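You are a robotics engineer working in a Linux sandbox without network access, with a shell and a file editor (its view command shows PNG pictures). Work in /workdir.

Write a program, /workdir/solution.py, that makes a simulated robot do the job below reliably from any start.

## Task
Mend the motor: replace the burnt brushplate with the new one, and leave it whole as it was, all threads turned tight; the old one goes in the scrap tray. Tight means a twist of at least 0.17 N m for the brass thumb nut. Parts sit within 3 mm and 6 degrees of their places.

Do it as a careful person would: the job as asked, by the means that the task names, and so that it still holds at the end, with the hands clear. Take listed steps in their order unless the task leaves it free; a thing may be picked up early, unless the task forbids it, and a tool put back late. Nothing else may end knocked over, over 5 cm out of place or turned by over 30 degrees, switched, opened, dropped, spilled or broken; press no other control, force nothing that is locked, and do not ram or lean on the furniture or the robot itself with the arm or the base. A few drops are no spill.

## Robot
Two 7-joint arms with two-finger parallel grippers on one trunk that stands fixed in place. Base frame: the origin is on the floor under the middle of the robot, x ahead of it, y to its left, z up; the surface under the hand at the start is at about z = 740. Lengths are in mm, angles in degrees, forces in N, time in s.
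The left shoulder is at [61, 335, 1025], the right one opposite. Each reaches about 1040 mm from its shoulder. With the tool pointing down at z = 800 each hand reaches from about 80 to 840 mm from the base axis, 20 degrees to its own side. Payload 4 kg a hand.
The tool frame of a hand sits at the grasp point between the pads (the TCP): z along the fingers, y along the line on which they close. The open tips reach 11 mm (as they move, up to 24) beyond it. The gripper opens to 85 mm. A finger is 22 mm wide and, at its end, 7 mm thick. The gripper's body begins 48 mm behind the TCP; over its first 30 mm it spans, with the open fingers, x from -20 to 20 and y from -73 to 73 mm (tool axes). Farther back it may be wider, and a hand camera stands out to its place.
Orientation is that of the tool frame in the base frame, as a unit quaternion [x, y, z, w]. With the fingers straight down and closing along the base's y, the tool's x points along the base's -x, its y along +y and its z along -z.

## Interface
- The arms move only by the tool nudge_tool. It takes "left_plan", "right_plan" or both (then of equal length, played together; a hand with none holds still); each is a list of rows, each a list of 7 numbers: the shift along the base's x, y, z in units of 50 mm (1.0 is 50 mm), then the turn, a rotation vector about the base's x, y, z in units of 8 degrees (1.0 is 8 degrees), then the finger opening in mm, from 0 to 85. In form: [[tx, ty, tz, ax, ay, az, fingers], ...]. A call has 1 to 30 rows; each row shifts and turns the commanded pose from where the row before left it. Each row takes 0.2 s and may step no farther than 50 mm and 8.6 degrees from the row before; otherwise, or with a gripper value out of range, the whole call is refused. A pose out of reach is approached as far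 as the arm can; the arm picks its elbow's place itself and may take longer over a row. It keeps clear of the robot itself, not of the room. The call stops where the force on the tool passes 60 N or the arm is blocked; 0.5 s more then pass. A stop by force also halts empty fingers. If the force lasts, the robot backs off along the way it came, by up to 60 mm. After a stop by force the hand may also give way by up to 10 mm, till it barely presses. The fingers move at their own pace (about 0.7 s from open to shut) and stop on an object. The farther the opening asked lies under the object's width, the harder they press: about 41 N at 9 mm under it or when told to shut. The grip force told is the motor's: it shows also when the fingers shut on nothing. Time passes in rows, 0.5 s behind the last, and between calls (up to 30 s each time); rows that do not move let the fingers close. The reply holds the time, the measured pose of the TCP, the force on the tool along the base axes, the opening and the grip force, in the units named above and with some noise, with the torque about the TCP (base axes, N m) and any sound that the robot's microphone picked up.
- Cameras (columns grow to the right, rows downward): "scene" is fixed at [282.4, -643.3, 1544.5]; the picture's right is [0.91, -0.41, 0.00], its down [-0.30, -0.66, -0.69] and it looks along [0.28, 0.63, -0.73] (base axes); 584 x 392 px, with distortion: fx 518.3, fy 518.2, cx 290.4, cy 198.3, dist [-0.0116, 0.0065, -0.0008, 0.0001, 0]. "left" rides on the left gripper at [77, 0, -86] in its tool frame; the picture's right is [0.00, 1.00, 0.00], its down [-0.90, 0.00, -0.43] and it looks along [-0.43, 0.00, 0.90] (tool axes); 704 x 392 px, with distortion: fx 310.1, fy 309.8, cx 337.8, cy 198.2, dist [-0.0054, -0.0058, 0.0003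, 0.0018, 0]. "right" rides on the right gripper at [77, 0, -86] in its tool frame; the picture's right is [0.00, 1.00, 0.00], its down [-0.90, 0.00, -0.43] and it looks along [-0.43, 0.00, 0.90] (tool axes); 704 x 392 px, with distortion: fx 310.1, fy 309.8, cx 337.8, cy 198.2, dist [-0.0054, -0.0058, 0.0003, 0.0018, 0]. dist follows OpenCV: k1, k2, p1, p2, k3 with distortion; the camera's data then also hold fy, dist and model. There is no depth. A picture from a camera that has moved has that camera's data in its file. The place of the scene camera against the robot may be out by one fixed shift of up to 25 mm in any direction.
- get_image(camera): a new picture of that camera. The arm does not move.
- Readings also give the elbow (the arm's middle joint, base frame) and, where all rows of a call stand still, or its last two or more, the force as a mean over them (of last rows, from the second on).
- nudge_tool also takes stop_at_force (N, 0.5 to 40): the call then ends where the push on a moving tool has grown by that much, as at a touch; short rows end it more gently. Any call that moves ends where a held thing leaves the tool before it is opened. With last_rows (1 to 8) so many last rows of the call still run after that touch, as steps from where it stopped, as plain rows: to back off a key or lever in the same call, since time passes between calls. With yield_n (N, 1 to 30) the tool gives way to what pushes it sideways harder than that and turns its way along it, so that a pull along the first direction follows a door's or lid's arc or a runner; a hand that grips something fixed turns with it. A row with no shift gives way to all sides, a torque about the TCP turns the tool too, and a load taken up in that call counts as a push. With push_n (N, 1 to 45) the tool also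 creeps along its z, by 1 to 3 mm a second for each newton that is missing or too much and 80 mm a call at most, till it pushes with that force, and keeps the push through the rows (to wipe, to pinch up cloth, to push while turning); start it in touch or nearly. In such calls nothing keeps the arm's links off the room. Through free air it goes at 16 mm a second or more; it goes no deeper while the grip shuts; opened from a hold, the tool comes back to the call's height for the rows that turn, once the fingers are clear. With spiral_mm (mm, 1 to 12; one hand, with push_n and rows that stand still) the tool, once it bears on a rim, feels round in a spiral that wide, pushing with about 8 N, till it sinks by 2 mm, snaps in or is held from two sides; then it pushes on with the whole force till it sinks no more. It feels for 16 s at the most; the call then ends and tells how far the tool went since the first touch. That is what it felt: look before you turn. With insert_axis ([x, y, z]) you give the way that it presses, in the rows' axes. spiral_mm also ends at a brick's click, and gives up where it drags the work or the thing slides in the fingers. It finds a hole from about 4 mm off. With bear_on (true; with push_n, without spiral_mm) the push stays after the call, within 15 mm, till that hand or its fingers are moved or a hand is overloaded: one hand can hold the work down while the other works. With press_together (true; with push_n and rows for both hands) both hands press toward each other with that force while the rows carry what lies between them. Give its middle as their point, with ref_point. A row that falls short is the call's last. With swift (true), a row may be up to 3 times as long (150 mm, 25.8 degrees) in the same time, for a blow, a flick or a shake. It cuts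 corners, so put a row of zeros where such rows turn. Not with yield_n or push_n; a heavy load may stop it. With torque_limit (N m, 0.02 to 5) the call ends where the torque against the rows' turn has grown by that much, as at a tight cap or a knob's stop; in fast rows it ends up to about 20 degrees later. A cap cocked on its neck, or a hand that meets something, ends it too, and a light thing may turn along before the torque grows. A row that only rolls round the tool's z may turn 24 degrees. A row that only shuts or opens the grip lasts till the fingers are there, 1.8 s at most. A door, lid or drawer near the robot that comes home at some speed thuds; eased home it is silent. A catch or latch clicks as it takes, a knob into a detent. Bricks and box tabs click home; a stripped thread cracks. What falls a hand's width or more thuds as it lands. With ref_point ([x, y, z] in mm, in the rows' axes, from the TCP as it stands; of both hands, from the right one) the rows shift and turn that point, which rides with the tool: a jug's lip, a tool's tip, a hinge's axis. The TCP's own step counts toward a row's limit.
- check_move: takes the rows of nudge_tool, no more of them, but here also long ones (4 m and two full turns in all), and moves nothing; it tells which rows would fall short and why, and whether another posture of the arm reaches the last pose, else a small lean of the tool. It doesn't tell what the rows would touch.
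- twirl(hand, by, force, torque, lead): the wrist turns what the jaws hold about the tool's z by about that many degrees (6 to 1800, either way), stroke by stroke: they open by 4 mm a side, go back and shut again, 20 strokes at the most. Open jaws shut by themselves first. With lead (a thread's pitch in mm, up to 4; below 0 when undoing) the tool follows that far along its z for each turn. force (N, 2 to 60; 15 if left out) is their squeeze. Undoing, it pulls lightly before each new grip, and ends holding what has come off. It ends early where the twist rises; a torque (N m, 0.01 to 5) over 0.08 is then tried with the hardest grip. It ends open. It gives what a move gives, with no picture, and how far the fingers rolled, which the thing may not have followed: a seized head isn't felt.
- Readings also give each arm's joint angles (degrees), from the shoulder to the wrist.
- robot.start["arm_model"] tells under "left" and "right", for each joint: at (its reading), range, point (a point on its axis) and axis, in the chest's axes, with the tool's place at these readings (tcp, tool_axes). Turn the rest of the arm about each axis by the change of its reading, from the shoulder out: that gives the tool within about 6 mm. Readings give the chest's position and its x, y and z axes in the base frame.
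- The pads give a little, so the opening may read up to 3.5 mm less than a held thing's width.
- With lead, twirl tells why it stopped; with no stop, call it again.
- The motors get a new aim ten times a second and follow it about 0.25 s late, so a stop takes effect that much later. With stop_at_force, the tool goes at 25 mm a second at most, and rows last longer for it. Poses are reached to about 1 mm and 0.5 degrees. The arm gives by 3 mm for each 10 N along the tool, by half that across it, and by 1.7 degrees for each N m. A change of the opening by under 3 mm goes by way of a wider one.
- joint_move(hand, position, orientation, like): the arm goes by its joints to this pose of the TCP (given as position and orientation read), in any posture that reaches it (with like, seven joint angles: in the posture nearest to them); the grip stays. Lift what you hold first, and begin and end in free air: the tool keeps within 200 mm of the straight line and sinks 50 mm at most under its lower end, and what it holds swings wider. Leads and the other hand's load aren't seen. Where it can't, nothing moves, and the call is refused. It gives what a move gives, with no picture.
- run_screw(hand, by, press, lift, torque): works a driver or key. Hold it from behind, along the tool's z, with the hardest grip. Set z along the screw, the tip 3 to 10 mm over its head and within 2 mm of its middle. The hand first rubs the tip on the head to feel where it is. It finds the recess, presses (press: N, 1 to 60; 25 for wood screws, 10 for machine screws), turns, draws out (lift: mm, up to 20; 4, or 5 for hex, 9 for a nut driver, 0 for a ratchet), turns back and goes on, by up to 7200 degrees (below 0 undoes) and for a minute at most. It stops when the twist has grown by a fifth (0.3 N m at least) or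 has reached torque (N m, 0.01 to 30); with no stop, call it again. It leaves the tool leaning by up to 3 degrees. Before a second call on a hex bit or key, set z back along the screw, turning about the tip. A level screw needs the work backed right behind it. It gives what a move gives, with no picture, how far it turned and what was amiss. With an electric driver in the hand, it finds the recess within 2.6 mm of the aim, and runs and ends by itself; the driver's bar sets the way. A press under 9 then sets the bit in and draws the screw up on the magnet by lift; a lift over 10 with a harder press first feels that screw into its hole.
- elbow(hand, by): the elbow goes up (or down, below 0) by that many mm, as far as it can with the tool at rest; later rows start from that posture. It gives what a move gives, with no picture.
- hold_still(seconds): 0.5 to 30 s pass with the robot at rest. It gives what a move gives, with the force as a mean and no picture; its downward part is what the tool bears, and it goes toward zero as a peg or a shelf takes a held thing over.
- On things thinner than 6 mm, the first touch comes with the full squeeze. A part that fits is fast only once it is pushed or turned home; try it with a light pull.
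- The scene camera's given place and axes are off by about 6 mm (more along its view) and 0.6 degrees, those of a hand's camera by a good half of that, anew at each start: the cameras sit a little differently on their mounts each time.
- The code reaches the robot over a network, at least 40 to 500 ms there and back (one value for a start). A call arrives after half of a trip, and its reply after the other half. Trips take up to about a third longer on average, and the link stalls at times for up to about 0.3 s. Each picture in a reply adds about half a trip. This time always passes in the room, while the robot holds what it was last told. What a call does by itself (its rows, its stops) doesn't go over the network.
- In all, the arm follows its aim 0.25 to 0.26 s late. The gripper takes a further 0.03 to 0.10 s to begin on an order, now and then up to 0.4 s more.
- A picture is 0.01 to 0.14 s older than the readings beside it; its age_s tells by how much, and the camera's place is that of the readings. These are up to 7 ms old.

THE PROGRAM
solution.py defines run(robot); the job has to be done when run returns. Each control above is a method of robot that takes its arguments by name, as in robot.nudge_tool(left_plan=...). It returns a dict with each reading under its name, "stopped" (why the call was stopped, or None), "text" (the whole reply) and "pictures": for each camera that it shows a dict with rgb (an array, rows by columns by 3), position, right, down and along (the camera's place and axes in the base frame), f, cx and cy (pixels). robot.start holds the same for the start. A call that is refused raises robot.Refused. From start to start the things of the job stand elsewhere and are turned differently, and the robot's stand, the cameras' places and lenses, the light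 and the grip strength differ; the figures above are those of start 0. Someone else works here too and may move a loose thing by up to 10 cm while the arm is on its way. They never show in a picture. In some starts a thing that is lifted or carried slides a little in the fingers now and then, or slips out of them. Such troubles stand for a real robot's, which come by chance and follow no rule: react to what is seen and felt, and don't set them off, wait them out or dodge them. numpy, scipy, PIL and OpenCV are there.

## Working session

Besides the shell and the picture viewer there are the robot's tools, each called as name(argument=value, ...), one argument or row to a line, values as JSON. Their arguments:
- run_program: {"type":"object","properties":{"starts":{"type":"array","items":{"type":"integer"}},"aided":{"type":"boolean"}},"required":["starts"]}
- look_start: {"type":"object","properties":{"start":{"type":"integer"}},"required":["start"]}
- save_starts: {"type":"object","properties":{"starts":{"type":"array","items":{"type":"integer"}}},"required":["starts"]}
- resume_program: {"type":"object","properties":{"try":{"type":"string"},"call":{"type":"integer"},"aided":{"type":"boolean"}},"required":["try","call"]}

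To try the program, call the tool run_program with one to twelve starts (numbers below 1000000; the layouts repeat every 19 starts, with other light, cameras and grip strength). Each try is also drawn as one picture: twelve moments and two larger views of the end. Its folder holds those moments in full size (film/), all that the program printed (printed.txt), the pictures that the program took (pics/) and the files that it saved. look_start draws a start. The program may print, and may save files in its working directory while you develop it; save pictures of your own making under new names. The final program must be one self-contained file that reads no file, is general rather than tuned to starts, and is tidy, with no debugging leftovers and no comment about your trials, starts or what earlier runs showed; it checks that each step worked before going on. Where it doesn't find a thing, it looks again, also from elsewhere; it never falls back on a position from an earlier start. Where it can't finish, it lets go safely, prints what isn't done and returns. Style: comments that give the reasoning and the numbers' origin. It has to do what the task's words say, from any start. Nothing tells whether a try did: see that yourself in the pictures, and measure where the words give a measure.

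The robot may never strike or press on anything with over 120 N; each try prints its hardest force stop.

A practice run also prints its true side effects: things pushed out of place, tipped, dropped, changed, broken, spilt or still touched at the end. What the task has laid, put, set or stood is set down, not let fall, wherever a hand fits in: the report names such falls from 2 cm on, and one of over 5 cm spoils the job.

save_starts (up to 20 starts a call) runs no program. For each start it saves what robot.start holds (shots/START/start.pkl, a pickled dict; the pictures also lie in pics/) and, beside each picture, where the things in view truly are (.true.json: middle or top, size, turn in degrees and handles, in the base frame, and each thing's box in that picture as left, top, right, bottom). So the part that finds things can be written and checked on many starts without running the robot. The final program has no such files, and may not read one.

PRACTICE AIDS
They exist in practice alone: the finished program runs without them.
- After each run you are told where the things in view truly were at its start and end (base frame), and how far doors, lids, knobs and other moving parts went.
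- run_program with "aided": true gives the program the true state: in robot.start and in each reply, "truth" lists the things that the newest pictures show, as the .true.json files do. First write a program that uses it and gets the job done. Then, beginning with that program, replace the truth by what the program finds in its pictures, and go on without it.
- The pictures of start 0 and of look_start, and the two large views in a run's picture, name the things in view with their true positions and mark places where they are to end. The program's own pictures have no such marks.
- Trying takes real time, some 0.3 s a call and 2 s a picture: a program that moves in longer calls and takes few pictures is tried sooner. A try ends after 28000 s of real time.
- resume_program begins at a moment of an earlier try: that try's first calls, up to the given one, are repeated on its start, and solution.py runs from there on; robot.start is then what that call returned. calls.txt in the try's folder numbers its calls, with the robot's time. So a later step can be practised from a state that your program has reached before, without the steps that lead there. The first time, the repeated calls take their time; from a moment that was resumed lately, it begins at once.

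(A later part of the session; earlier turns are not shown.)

View /workdir/v/all_scene.png

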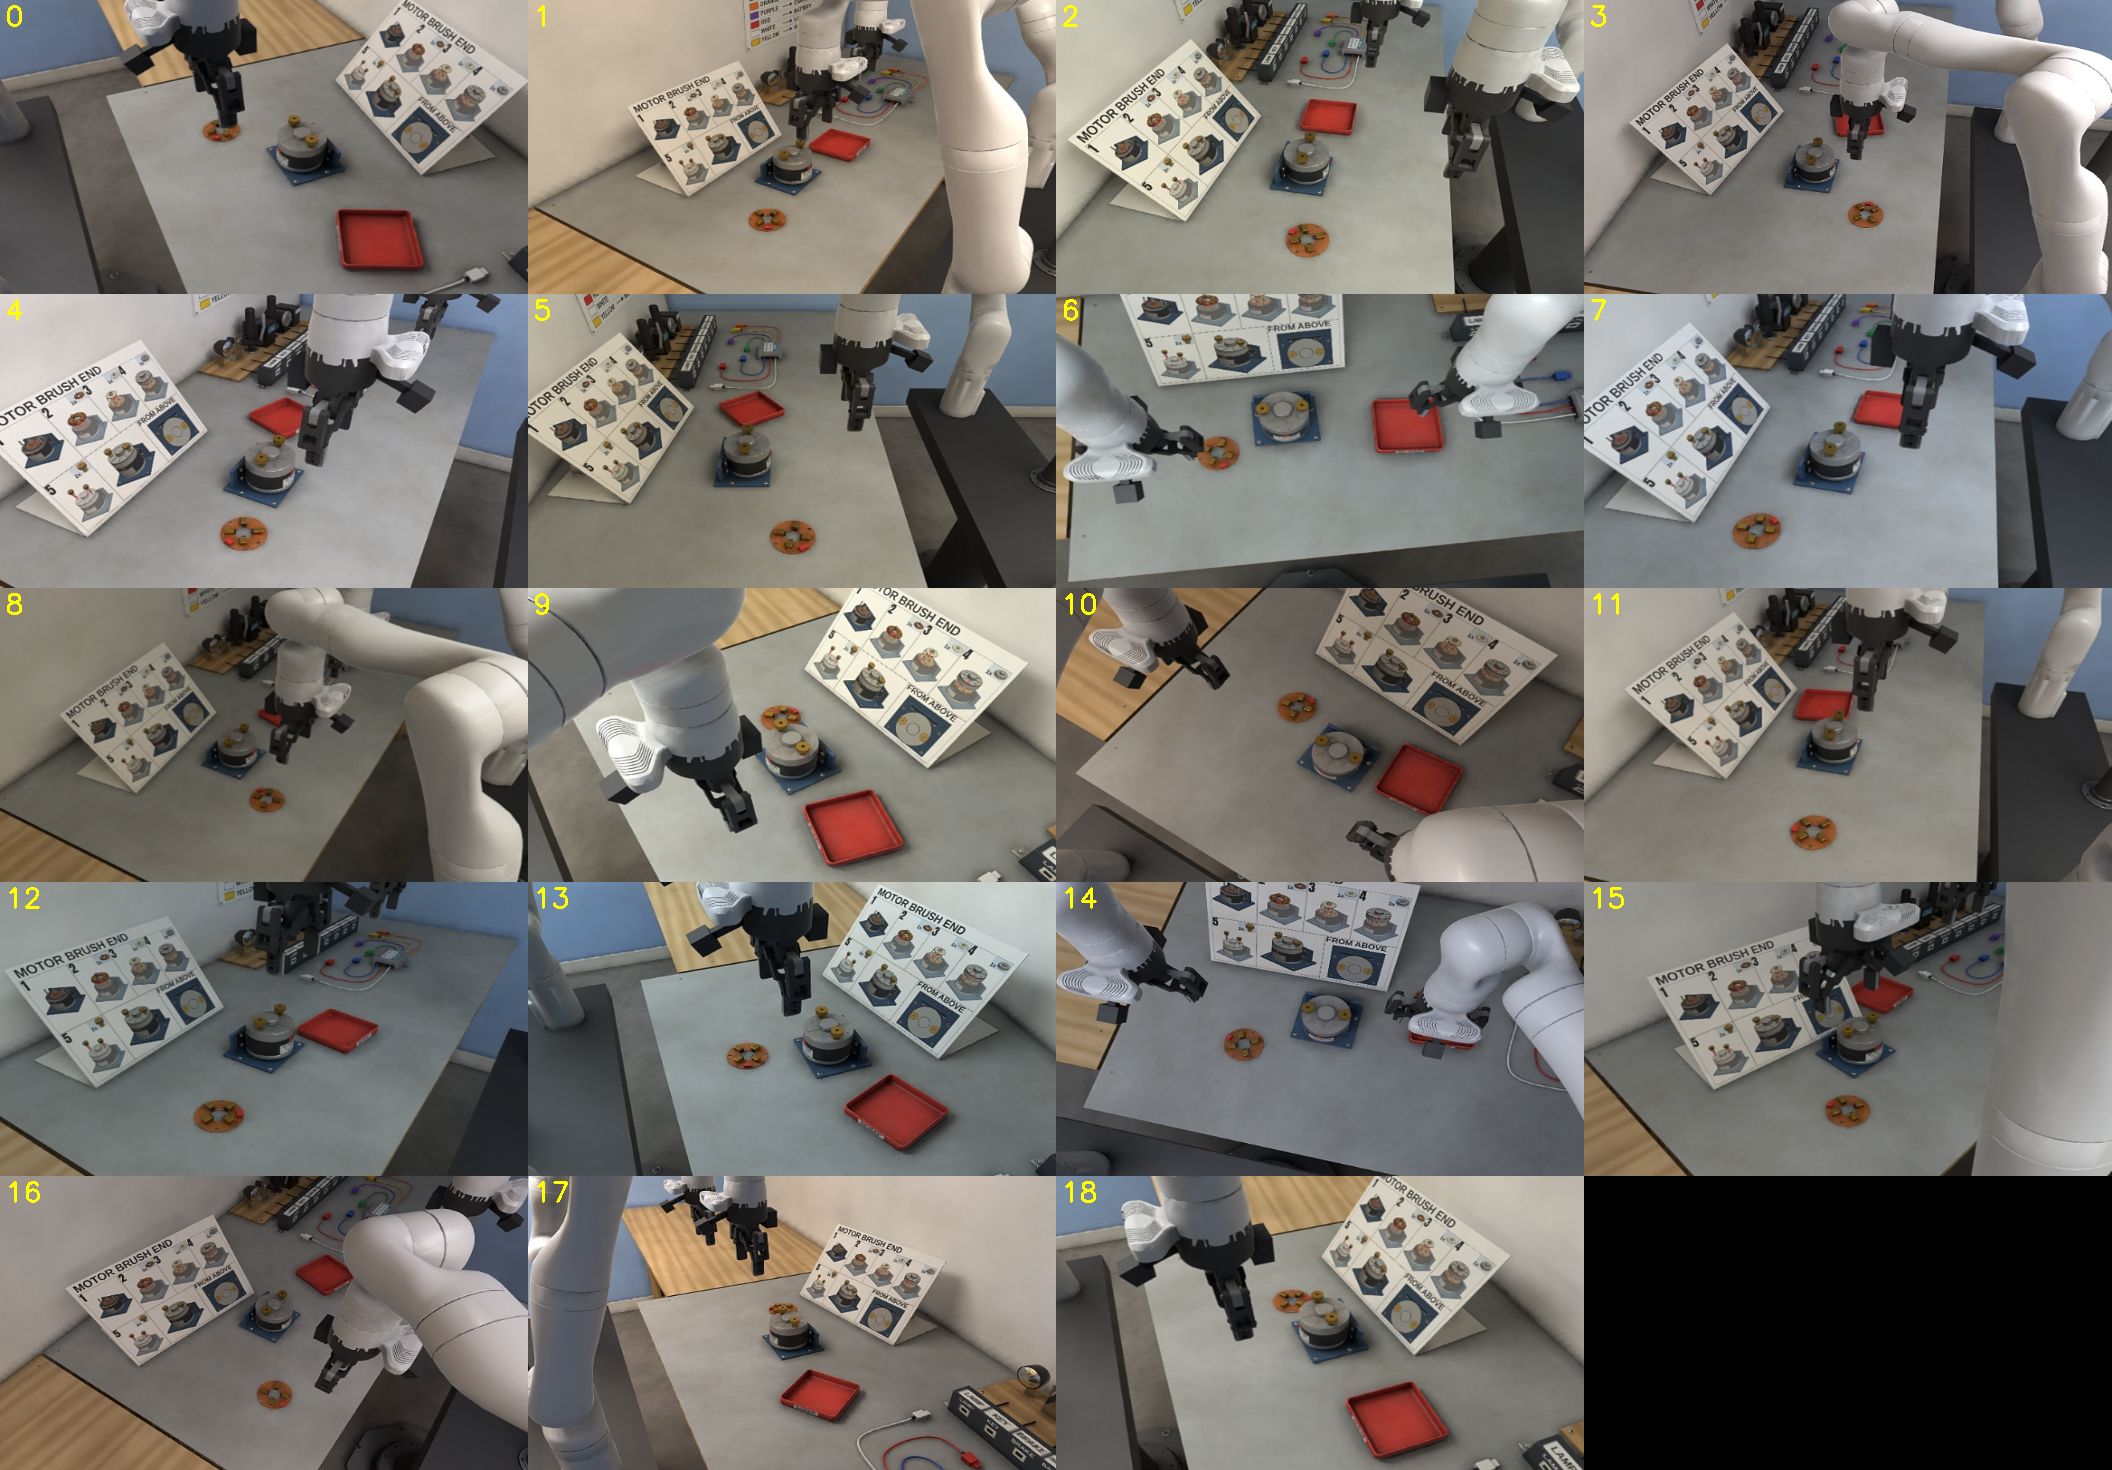

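View /workdir/v/all_left.png

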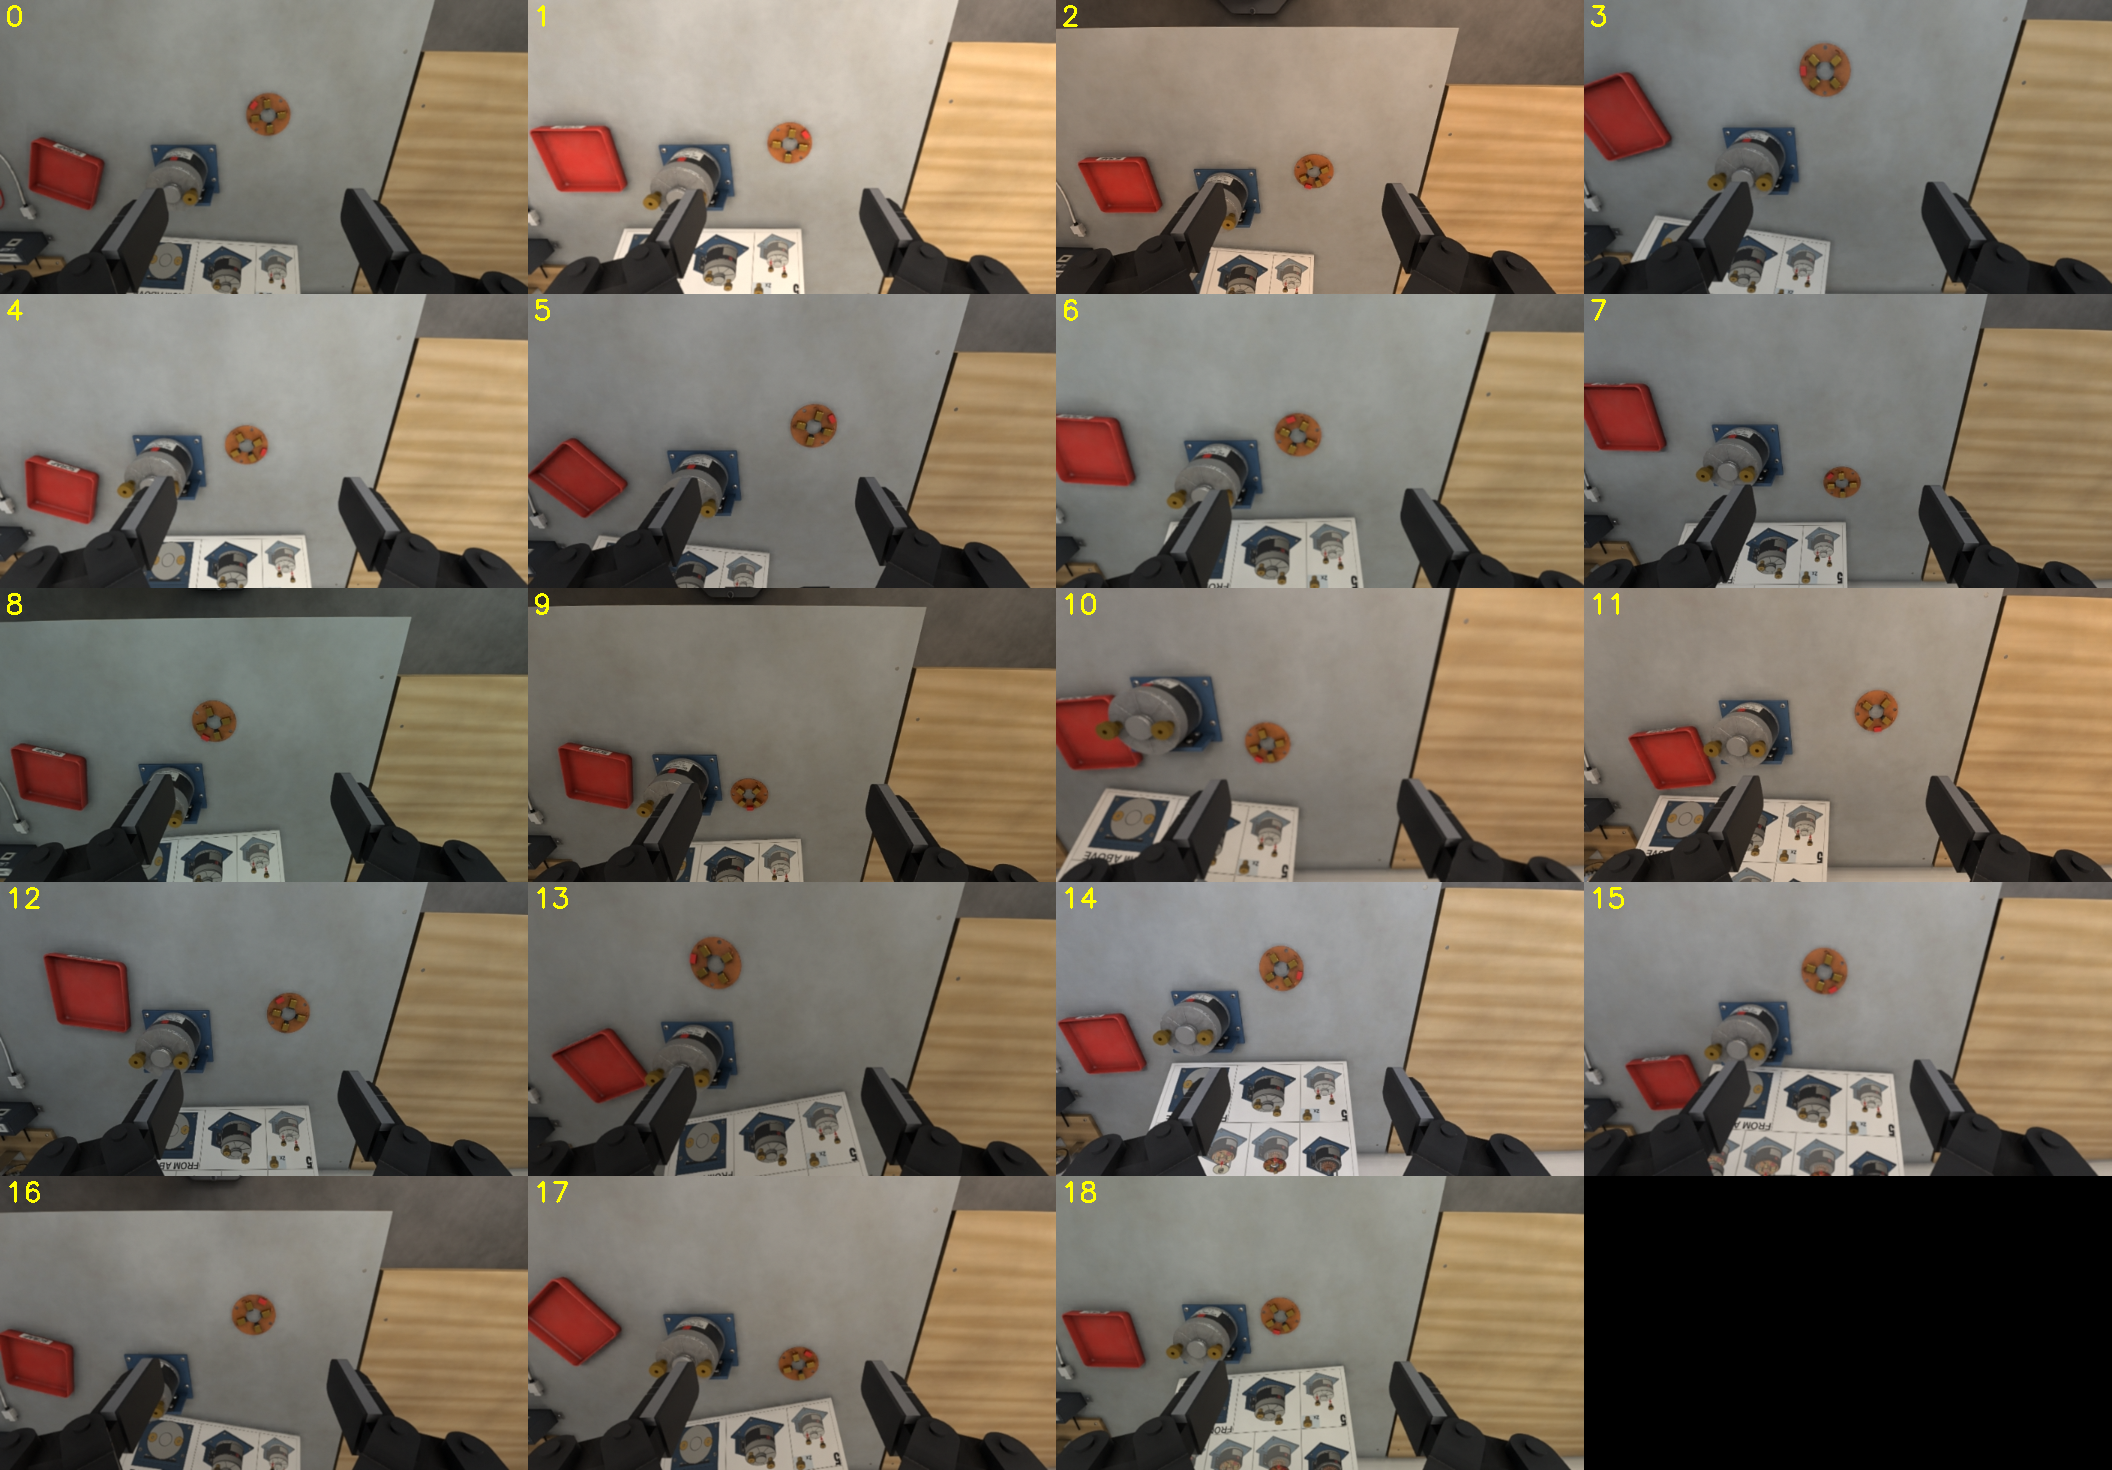

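```bash
cd /workdir; cat > lib0.py <<'EOF'
import numpy as np, cv2, pickle
from scipy.spatial.transform import Rotation as Rot
DOWN = Rot.from_quat([0,1,0,0])
def ori(yaw=0, pitch=0, roll=0):
    return Rot.from_euler('z',yaw,degrees=True)*Rot.from_euler('y',-pitch,degrees=True)*Rot.from_euler('x',roll,degrees=True)*DOWN
class R:
    def __init__(s, robot):
        s.r=robot; s.last=robot.start; s.grip={'left':85,'right':85}; s.n=0
    def pos(s,h): return np.array(s.last[h+'_position'],float)
    def rot(s,h): return Rot.from_quat(s.last[h+'_orientation'])
    def show(s,h,tag=''):
        l=s.last
        e=(s.rot(h)*DOWN.inv()).as_euler('zyx',degrees=True)
        print(tag,'t',l['time'],h,l[h+'_position'],np.round(e,1),'F',l[h+'_wrist_force'],'T',l[h+'_ft_torque'],'gap',l[h+'_finger_gap'],l[h+'_grip_force'],'stop',l['stopped'], 'J', l.get(h+'_joint angles'))
    def call(s,name,**k):
        s.last=getattr(s.r,name)(**k); return s.last
    def move(s,h,p=None,r=None,g=None,step=40,ang=7.5,still=0,tag='',**k):
        p0,r0=s.pos(h),s.rot(h)
        d=np.zeros(3) if p is None else np.array(p,float)-p0
        w=np.zeros(3) if r is None else (r*r0.inv()).as_rotvec(degrees=True)
        if g is not None: s.grip[h]=g
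        n=int(max(1,np.ceil(np.linalg.norm(d)/step),np.ceil(np.linalg.norm(w)/ang)))
        rows=[[*(d/n/50),*(w/n/8),s.grip[h]]]*n+[[0,0,0,0,0,0,s.grip[h]]]*still
        while rows:
            s.call('nudge_tool',**{h+'_plan':[list(map(float,x)) for x in rows[:30]]},**k); rows=rows[30:]
            if s.last['stopped']: break
        s.show(h,tag)
        return s.last
    def pic(s,c,name=None):
        o=s.r.get_image(camera=c)
        p=o['pictures'][c]
        if name: pickle.dump(o,open(name+'.pkl','wb'))
        return p
    def campose(s,target,dist,r):
        # TCP place that puts the target on the camera's axis
        a=r.apply([-0.43,0,0.903]); c=np.array(target)-dist*a
        return c-r.apply([77,0,-86])
EOF
cat > body.py <<'EOF'
def run(robot):
    b=R(robot)
    print(robot.start['truth'])
    M=np.array([635,-50,0.])
    b.move('right',[400,-380,1100],ori())
    print(b.last['text']); print(b.last.keys(), b.last['pictures'].keys())
    for i,(y,z) in enumerate([(50,930),(-50,930),(-130,930),(50,830),(-80,830)]):
        r=ori(0,25)
        x=780+(z-740)*0.6
        b.move('left',b.campose([x,y,z],230,r),r)
        o=b.pic('left',f'leaf{i}')
        print(b.last.get('truth'))
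    b.move('left',[560,-50,1000],ori())
    for i,r in enumerate([ori(0,0),ori(0,-25),ori(0,35),ori(-60,20)]):
        b.move('left',b.campose(M+[0,0,835],190,r),r)
        b.pic('left',f'motor{i}')
    b.move('left',[520,130,950],ori())
    for i,r in enumerate([ori(0,0),ori(0,-25),ori(0,25)]):
        b.move('left',b.campose([519,130,747],165,r),r)
        b.pic('left',f'plate{i}')
EOF
cat lib0.py body.py > solution.py
```

```text
(no output)
```

run_program(
  starts=[0],
  aided=true,
)

```text
start 0: the program ran to its end; ended at 41 s after 27 calls; force stops 0; side effects: none; picture: runs/002_start0/film.png
truly, at the start (base frame, mm): new brushplate middle [519.0, 130.0, 747.0], turned -38.0 degrees; motor end cover middle [635.0, -50.0, 831.0], turned -90.0 degrees; brass thumb nut middle [635.0, -12.0, 850.0], turned -90.0 degrees; brass thumb nut middle [635.0, -88.0, 850.0], turned -90.0 degrees; scrap tray top [656.0, -320.0, 744.0], turned -116.0 degrees
truly, at the end (base frame, mm): new brushplate middle [519.0, 130.0, 747.0], turned -38.0 degrees; motor end cover middle [635.0, -50.0, 831.0], turned -90.0 degrees; brass thumb nut middle [635.0, -12.0, 850.0], turned -90.0 degrees; brass thumb nut middle [635.0, -88.0, 850.0], turned -90.0 degrees; scrap tray top [656.0, -320.0, 744.0], turned -116.0 degrees; scrap tray middle [656.0, -320.0, 752.0], turned -116.0 degrees; white loom lead middle [624.0, -526.0, 744.0]
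z': [812.0, 851.0]}, {'name': 'brass thumb nut', 'centre': [635.0, -12.0, 850.0], 'size': [25.0, 25.0, 26.0], 'yaw': -90.0, 'tilt': 0, 'foot_top_z': [837.0, 863.0]}, {'name': 'brass thumb nut', 'centre': [635.0, -88.0, 850.0], 'size': [25.0, 25.0, 26.0], 'yaw': -90.0, 'tilt': 0, 'foot_top_z': [837.0, 863.0]}, {'name': 'scrap tray', 'top': [656.0, -320.0, 744.0], 'size': [134.0, 134.0], 'yaw': -116.0}, {'name': 'motor leaflet', 'centre': [959.0, 1.0, 873.0], 'size': [420.0, 193.0, 265.0], 'yaw': -95.0, 'tilt': 0, 'foot_top_z': [740.0, 1005.0]}, {'name': 'scrap tray', 'centre': [656.0, -320.0, 752.0], 'size': [140.0, 140.0, 25.0], 'yaw': -116.0, 'tilt': 0, 'foot_top_z': [740.0, 765.0]}, {'name': 'white loom plug', 'centre': [769.0, -460.0, 748.0], 'size': [21.0, 16.0, 38.0], 'yaw': -90.0, 'tilt': 90, 'foot_top_z': [740.0, 756.0]}, {'name': 'white loom lead', 'centre': [624.0, -526.0, 744.0], 'corners': [[590.0, -674.0, 754.0], [590.0, -674.0, 754.0], [742.0, -460.0, 748.0], [632.0, -457.0, 742.0]], 'top_z': 754.0}]
 t 17.6 left [560.1, -51.1, 1000.7] [-0.3 -0.1 -0.3] F [-0.1, -0.5, -0.2] T [0.0, 0.01, -0.01] gap 85.4 0.1 stop None J [30.7, 49.5, -20.1, 40.7, 15.0, 91.2, 136.6]
 t 19.1 left [631.1, -49.2, 920.5] [ 0.1  0.3 -0.2] F [-0.1, -0.2, 1.1] T [0.0, 0.01, 0.0] gap 85.4 0.1 stop None J [29.7, 63.4, -18.7, 25.4, 16.2, 92.6, 142.2]
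 t 21.2 left [636.9, -49.5, 919.6] [0.2 3.3 0.2] F [0.4, -0.7, -0.5] T [-0.02, -0.02, 0.03] gap 85.4 0.0 stop None J [32.0, 72.7, -18.1, 3.6, 16.0, 106.6, 146.1]
 t 24.4 left [581.1, -50.4, 903.7] [ -0.3 -34.5  -0.6] F [1.0, 0.1, 0.3] T [-0.03, -0.01, -0.01] gap 85.4 0.0 stop None J [51.0, 38.9, 5.9, 89.2, 39.6, 33.5, 102.9]
 t 28.8 left [617.6, -21.7, 912.0] [-62.  -10.2 -17.6] F [-0.5, -0.8, 0.3] T [0.02, -0.01, 0.02] gap 85.4 0.1 stop None J [-2.4, 63.1, -75.3, 72.0, 62.2, 65.5, 174.9]
 t 32.0 left [520.3, 130.6, 951.2] [ 0.2 -0.2 -0.2] F [0.8, -0.6, -0.3] T [0.01, 0.03, 0.02] gap 85.4 0.1 stop None J [-10.5, 46.8, -66.5, 82.0, 43.0, 78.6, 122.6]
 t 33.9 left [524.3, 130.1, 806.9] [ 0.1  0.2 -0. ] F [0.3, 0.6, -0.1] T [0.0, 0.02, -0.03] gap 85.4 0.1 stop None J [-7.5, 57.0, -57.1, 91.0, 52.6, 62.4, 116.0]
 t 36.9 left [552.3, 130.5, 803.3] [-0.1 24.8  0. ] F [0.3, -0.1, 0.3] T [0.0, 0.0, 0.0] gap 85.4 0.1 stop None J [-0.6, 73.0, -57.2, 52.9, 39.1, 94.8, 138.3]
 t 40.2 left [497.3, 130.7, 807.7] [  0.  -24.8  -0. ] F [0.1, -1.2, 0.6] T [0.02, -0.02, 0.03] gap 85.4 0.0 stop None J [10.9, 38.4, -30.6, 120.5, 87.1, 31.4, 67.6]
```

```bash
cd /workdir; ls runs/002_start0 runs/002_start0/*/; cat runs/002_start0/calls.txt; cut -c1-600 runs/002_start0/printed.txt | head -40
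```

```text
runs/002_start0:
calls.txt
film
film.png
leaf0.pkl
leaf1.pkl
leaf2.pkl
leaf3.pkl
leaf4.pkl
motor0.pkl
motor1.pkl
motor2.pkl
motor3.pkl
pics
plate0.pkl
plate1.pkl
plate2.pkl
printed.txt
solution.py

runs/002_start0/film/:
00_0s.png
01_6s.png
02_6s.png
03_13s.png
04_19s.png
05_19s.png
06_25s.png
07_25s.png
08_32s.png
09_38s.png
10_38s.png
11_41s.png

runs/002_start0/pics/:
000_left.json
000_left.png
000_right.json
000_right.png
000_scene.json
000_scene.png
004_left.json
004_left.png
006_left.json
006_left.png
008_left.json
008_left.png
011_left.json
011_left.png
013_left.json
013_left.png
017_left.json
017_left.png
019_left.json
019_left.png
022_left.json
022_left.png
024_left.json
024_left.png
028_left.json
028_left.png
030_left.json
030_left.png
033_left.json
033_left.png
1 2.3 s nudge_tool
2 5.9 s nudge_tool
3 6.3 s get_image
4 7.9 s nudge_tool
5 8.3 s get_image
6 9.8 s nudge_tool
7 10.2 s get_image
8 12.6 s nudge_tool
9 13.0 s get_image
10 14.9 s nudge_tool
11 15.3 s get_image
12 17.6 s nudge_tool
13 19.1 s nudge_tool
14 19.5 s get_image
15 21.2 s nudge_tool
16 21.5 s get_image
17 24.4 s nudge_tool
18 24.8 s get_image
19 28.8 s nudge_tool
20 29.1 s get_image
21 32.0 s nudge_tool
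22 33.9 s nudge_tool
23 34.2 s get_image
24 36.9 s nudge_tool
25 37.3 s get_image
26 40.2 s nudge_tool
27 40.5 s get_image
[{'name': 'new brushplate', 'centre': [519.0, 130.0, 747.0], 'size': [87.0, 87.0, 15.0], 'yaw': -38.0, 'tilt': 0, 'foot_top_z': [740.0, 755.0]}, {'name': 'motor end cover', 'centre': [635.0, -50.0, 831.0], 'size': [101.0, 101.0, 39.0], 'yaw': -90.0, 'tilt': 0, 'foot_top_z': [812.0, 851.0]}, {'name': 'brass thumb nut', 'centre': [635.0, -12.0, 850.0], 'size': [25.0, 25.0, 26.0], 'yaw': -90.0, 'tilt': 0, 'foot_top_z': [837.0, 863.0]}, {'name': 'brass thumb nut', 'centre': [635.0, -88.0, 850.0], 'size': [25.0, 25.0, 26.0], 'yaw': -90.0, 'tilt': 0, 'foot_top_z': [837.0, 863.0]}, {'name': 'scrap tr
 t 2.3 right [401.2, -380.0, 1099.5] [ 0.1 -0.1  0.1] F [-0.3, 1.5, 0.2] T [-0.01, 0.01, -0.02] gap 85.4 0.0 stop None J [-64.4, 12.7, -68.5, 90.6, 11.8, 84.7, 175.4]
time: 2.3
left_position: [448.6, 100.9, 1112.9]
left_orientation: [-0.001, 1.0, 0.0, 0.0]
left_wrist_force: [0.1, 0.0, 0.0]
left_ft_torque: [0.02, 0.0, 0.02]
left_finger_gap: 85.4
left_grip_force: 0.1
left_joint angles: [14.1, 21.0, -25.4, 70.4, 8.8, 90.5, 142.0]
left_elbow: [201.7, 296.8, 1421.1]
right_position: [401.2, -380.0, 1099.5]
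right_orientation: [-0.001, 1.0, 0.001, 0.001]
right_wrist_force: [-0.3, 1.5, 0.2]
right_ft_torque: [-0.01, 0.01, -0.02]
right_finger_gap: 85.4
right_grip_force: 0.0
right_joint angles: [-64.4, 12.7, -68.5, 90.6, 11.8, 84.7, 175.4]
right_elbow: [88.2, -415.8, 1437.2]
right joints allow a turn about the tool's z of: [360.0, -50.0]
chest position: [0.1, -0.1, 1024.8]
chest axes: [[1.0, -0.0001, 0.0], [0.0001, 1.0, 0.0], [0.0, 0.0, 1.0]]
dict_keys(['stopped', 'text', 'time', 'left_position', 'left_orientation', 'left_wrist_force', 'left_ft_torque', 'left_finger_gap', 'left_grip_force', 'left_joint angles', 'left_elbow', 'right_position', 'right_orientation', 'right_wrist_force', 'right_ft_torque', 'right_finger_gap', 'right_grip_force', 'right_joint angles', 'right_elbow', "right joints allow a turn about the tool's z of", 'chest position', 'chest axes', 'truth', 'pictures']) dict_keys([])
 t 5.9 left [799.2, 54.4, 1035.8] [ -0.1 -23.7  -0.2] F [-0.2, -0.1, -0.1] T [0.02, 0.0, -0.02] gap 85.4 0.1 stop None J [23.7, 65.7, -13.9, 2.3, 23.0, 90.3, 157.6]
[{'name': 'new brushplate', 'centre': [519.0, 130.0, 747.0], 'size': [87.0, 87.0, 15.0], 'yaw': -38.0, 'tilt': 0, 'foot_top_z': [740.0, 755.0]}, {'name': 'motor end cover', 'centre': [635.0, -50.0, 831.0], 'size': [101.0, 101.0, 39.0], 'yaw': -90.0, 'tilt': 0, 'foot_top_z': [812.0, 851.0]}, {'name': 'brass thumb nut', 'centre': [635.0, -12.0, 850.0], 'size': [25.0, 25.0, 26.0], 'yaw': -90.0, 'tilt': 0, 'foot_top_z': [837.0, 863.0]}, {'name': 'brass thumb nut', 'centre': [635.0, -88.0, 850.0], 'size': [25.0, 25.0, 26.0], 'yaw': -90.0, 'tilt': 0, 'foot_top_z': [837.0, 863.0]}, {'name': 'scrap tr
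 t 7.9 left [798.9, 49.2, 1035.8] [ -0.3 -24.1  -0.2] F [0.7, -0.4, 0.8] T [-0.05, 0.02, -0.01] gap 85.4 0.1 stop None J [24.4, 66.2, -13.6, 1.1, 23.2, 90.6, 157.5]
[{'name': 'new brushplate', 'centre': [519.0, 130.0, 747.0], 'size': [87.0, 87.0, 15.0], 'yaw': -38.0, 'tilt': 0, 'foot_top_z': [740.0, 755.0]}, {'name': 'motor end cover', 'centre': [635.0, -50.0, 831.0], 'size': [101.0, 101.0, 39.0], 'yaw': -90.0, 'tilt': 0, 'foot_top_z': [812.0, 851.0]}, {'name': 'brass thumb nut', 'centre': [635.0, -12.0, 850.0], 'size': [25.0, 25.0, 26.0], 'yaw': -90.0, 'tilt': 0, 'foot_top_z': [837.0, 863.0]}, {'name': 'brass thumb nut', 'centre': [635.0, -88.0, 850.0], 'size': [25.0, 25.0, 26.0], 'yaw': -90.0, 'tilt': 0, 'foot_top_z': [837.0, 863.0]}, {'name': 'scrap tr
 t 9.8 left [798.8, 43.8, 1035.2] [ -0.1 -24.4  -0.1] F [0.3, 0.2, 0.2] T [0.02, 0.04, 0.01] gap 85.4 0.0 stop None J [24.7, 65.9, -13.5, 2.2, 23.3, 89.6, 156.8]
[{'name': 'new brushplate', 'centre': [519.0, 130.0, 747.0], 'size': [87.0, 87.0, 15.0], 'yaw': -38.0, 'tilt': 0, 'foot_top_z': [740.0, 755.0]}, {'name': 'motor end cover', 'centre': [635.0, -50.0, 831.0], 'size': [101.0, 101.0, 39.0], 'yaw': -90.0, 'tilt': 0, 'foot_top_z': [812.0, 851.0]}, {'name': 'brass thumb nut', 'centre': [635.0, -12.0, 850.0], 'size': [25.0, 25.0, 26.0], 'yaw': -90.0, 'tilt': 0, 'foot_top_z': [837.0, 863.0]}, {'name': 'brass thumb nut', 'centre': [635.0, -88.0, 850.0], 'size': [25.0, 25.0, 26.0], 'yaw': -90.0, 'tilt': 0, 'foot_top_z': [837.0, 863.0]}, {'name': 'scrap tr
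 t 12.6 left [761.6, 49.7, 930.0] [ -0.2 -25.1  -0.3] F [0.5, -0.2, -0.4] T [-0.02, -0.01, -0.04] gap 85.4 0.0 stop None J [20.9, 52.6, -13.1, 51.7, 25.8, 55.9, 142.4]
[{'name': 'new brushplate', 'centre': [519.0, 130.0, 747.0], 'size': [87.0, 87.0, 15.0], 'yaw': -38.0, 'tilt': 0, 'foot_top_z': [740.0, 755.0]}, {'name': 'motor end cover', 'centre': [635.0, -50.0, 831.0], 'size': [101.0, 101.0, 39.0], 'yaw': -90.0, 'tilt': 0, 'foot_top_z': [812.0, 851.0]}, {'name': 'brass thumb nut', 'centre': [635.0, -12.0, 850.0], 'size': [25.0, 25.0, 26.0], 'yaw': -90.0, 'tilt': 0, 'foot_top_z': [837.0, 863.0]}, {'name': 'brass thumb nut', 'centre': [635.0, -88.0, 850.0], 'size': [25.0, 25.0, 26.0], 'yaw': -90.0, 'tilt': 0, 'foot_top_z': [837.0, 863.0]}, {'name': 'scrap tr
 t 14.9 left [763.0, -77.9, 932.1] [  0.6 -25.    0.5] F [0.6, 0.3, 0.3] T [-0.04, 0.02, -0.02] gap 85.4 0.0 stop None J [34.2, 69.0, -11.4, 14.8, 26.1, 76.8, 141.5]
[{'name': 'new brushplate', 'centre': [519.0, 130.0, 747.0], 'size': [87.0, 87.0, 15.0], 'yaw': -38.0, 'tilt': 0, 'foot_top_z': [740.0, 755.0]}, {'name': 'motor end cover', 'centre': [635.0, -50.0, 831.0], 'size': [101.0, 101.0, 39.0], 'yaw': -90.0, 'tilt': 0, 'foot_top_z': [812.0, 851.0]}, {'name': 'brass thumb nut', 'centre': [635.0, -12.0, 850.0], 'size': [25.0, 25.0, 26.0], 'yaw': -90.0, 'tilt': 0, 'foot_top_z': [837.0, 863.0]}, {'name': 'brass thumb nut', 'centre': [635.0, -88.0, 850.0], 'size': [25.0, 25.0, 26.0], 'yaw': -90.0, 'tilt': 0, 'foot_top_z': [837.0, 863.0]}, {'name': 'scrap tr
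 t 17.6 left [560.1, -51.1, 1000.7] [-0.3 -0.1 -0.3] F [-0.1, -0.5, -0.2] T [0.0, 0.01, -0.01] gap 85.4 0.1 stop None J [30.7, 49.5, -20.1, 40.7, 15.0, 91.2, 136.6]
 t 19.1 left [631.1, -49.2, 920.5] [ 0.1  0.3 -0.2] F [-0.1, -0.2, 1.1] T [0.0, 0.01, 0.0] gap 85.4 0.1 stop None J [29.7, 63.4, -18.7, 25.4, 16.2, 92.6, 142.2]
 t 21.2 left [636.9, -49.5, 919.6] [0.2 3.3 0.2] F [0.4, -0.7, -0.5] T [-0.02, -0.02, 0.03] gap 85.4 0.0 stop None J [32.0, 72.7, -18.1, 3.6, 16.0, 106.6, 146.1]
 t 24.4 left [581.1, -50.4, 903.7] [ -0.3 -34.5  -0.6] F [1.0, 0.1, 0.3] T [-0.03, -0.01, -0.01] gap 85.4 0.0 stop None J [51.0, 38.9, 5.9, 89.2, 39.6, 33.5, 102.9]
 t 28.8 left [617.6, -21.7, 912.0] [-62.  -10.2 -17.6] F [-0.5, -0.8, 0.3] T [0.02, -0.01, 0.02] gap 85.4 0.1 stop None J [-2.4, 63.1, -75.3, 72.0, 62.2, 65.5, 174.9]
 t 32.0 left [520.3, 130.6, 951.2] [ 0.2 -0.2 -0.2] F [0.8, -0.6, -0.3] T [0.01, 0.03, 0.02] gap 85.4 0.1 stop None J [-10.5, 46.8, -66.5, 82.0, 43.0, 78.6, 122.6]
 t 33.9 left [524.3, 130.1, 806.9] [ 0.1  0.2 -0. ] F [0.3, 0.6, -0.1] T [0.0, 0.02, -0.03] gap 85.4 0.1 stop None J [-7.5, 57.0, -57.1, 91.0, 52.6, 62.4, 116.0]
```

View /workdir/runs/002_start0/film.png

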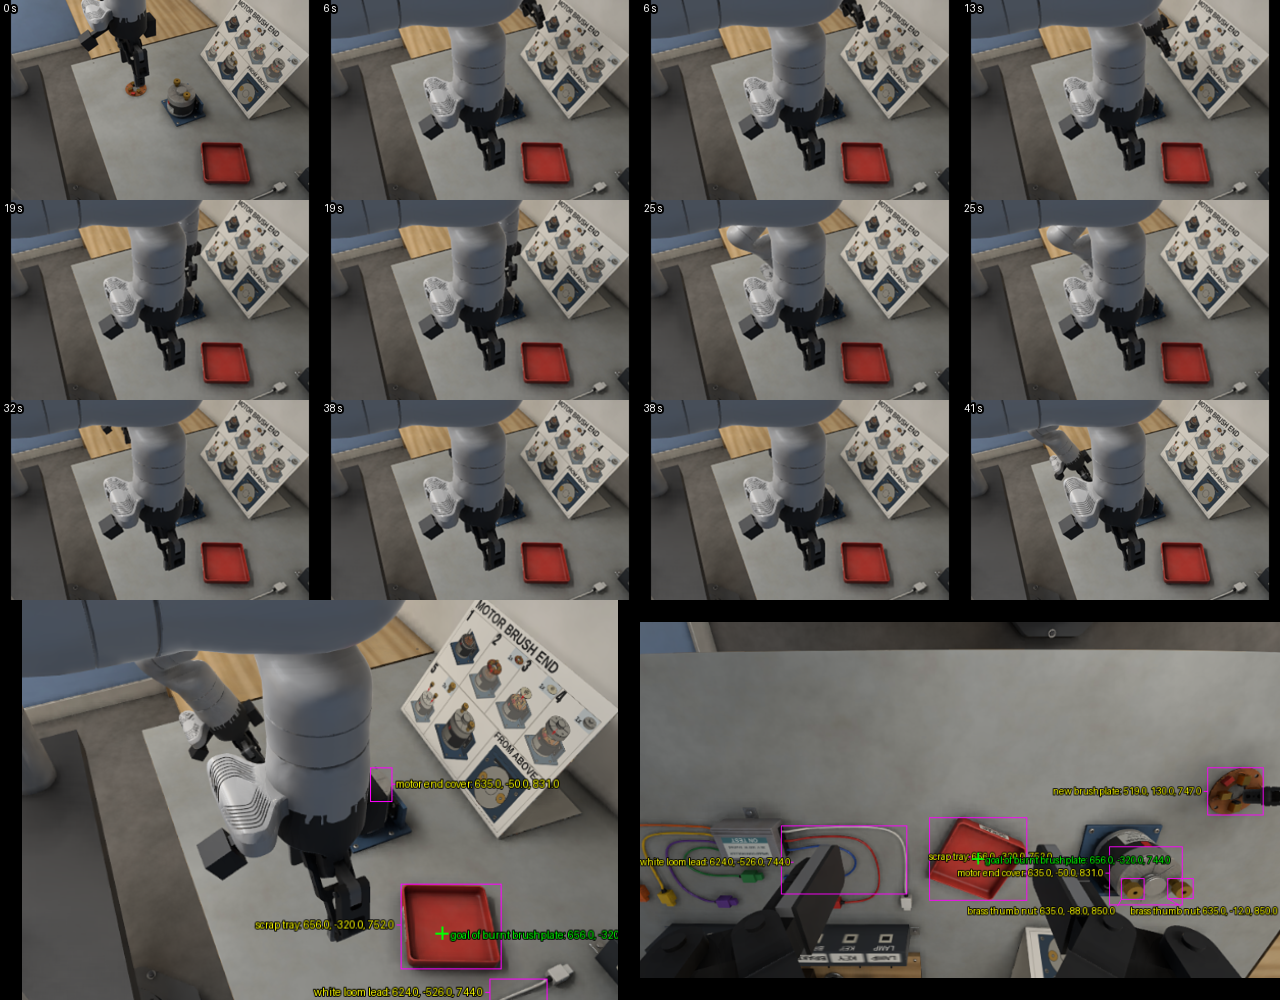

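```bash
cd /workdir; cat > mont.py <<'EOF'
import sys,cv2,pickle,numpy as np,glob,os
def load(f):
    if f.endswith('.pkl'):
        o=pickle.load(open(f,'rb'))
        p=list(o['pictures'].values())[0] if 'pictures' in o else o
        return np.ascontiguousarray(p['rgb'][...,::-1])
    return cv2.imread(f)
if __name__=='__main__':
    out,cols,sc=sys.argv[1],int(sys.argv[2]),float(sys.argv[3])
    crop=None; fs=sys.argv[4:]
    if ',' in fs[0]: crop=[int(x) for x in fs[0].split(',')]; fs=fs[1:]
    ims=[]
    for f in fs:
        i=load(f)
        if crop: i=i[crop[1]:crop[3],crop[0]:crop[2]]
        if os.environ.get('ROT'): i=np.ascontiguousarray(i[::-1,::-1])
        i=cv2.resize(i,None,fx=sc,fy=sc,interpolation=cv2.INTER_CUBIC if sc>=1 else cv2.INTER_AREA)
        cv2.putText(i,'/'.join(f.replace('/pics','').split('/')[-2:])[:-4],(4,14),0,0.45,(0,255,255),1)
        ims.append(i)
    H=max(i.shape[0] for i in ims);W=max(i.shape[1] for i in ims)
    ims=[cv2.copyMakeBorder(i,0,H-i.shape[0],0,W-i.shape[1],0) for i in ims]
    while len(ims)%cols: ims.append(ims[0]*0)
    cv2.imwrite(out,np.vstack([np.hstack(ims[k:k+cols]) for k in range(0,len(ims),cols)]))
EOF
D=runs/002_start0; ROT=1 python3 mont.py v/a.png 2 1.4 $D/leaf[0234].pkl; python3 mont.py v/b.png 3 1.8 170,40,510,360 $D/motor[023].pkl $D/plate*.pkl
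```

```text
(no output)
```

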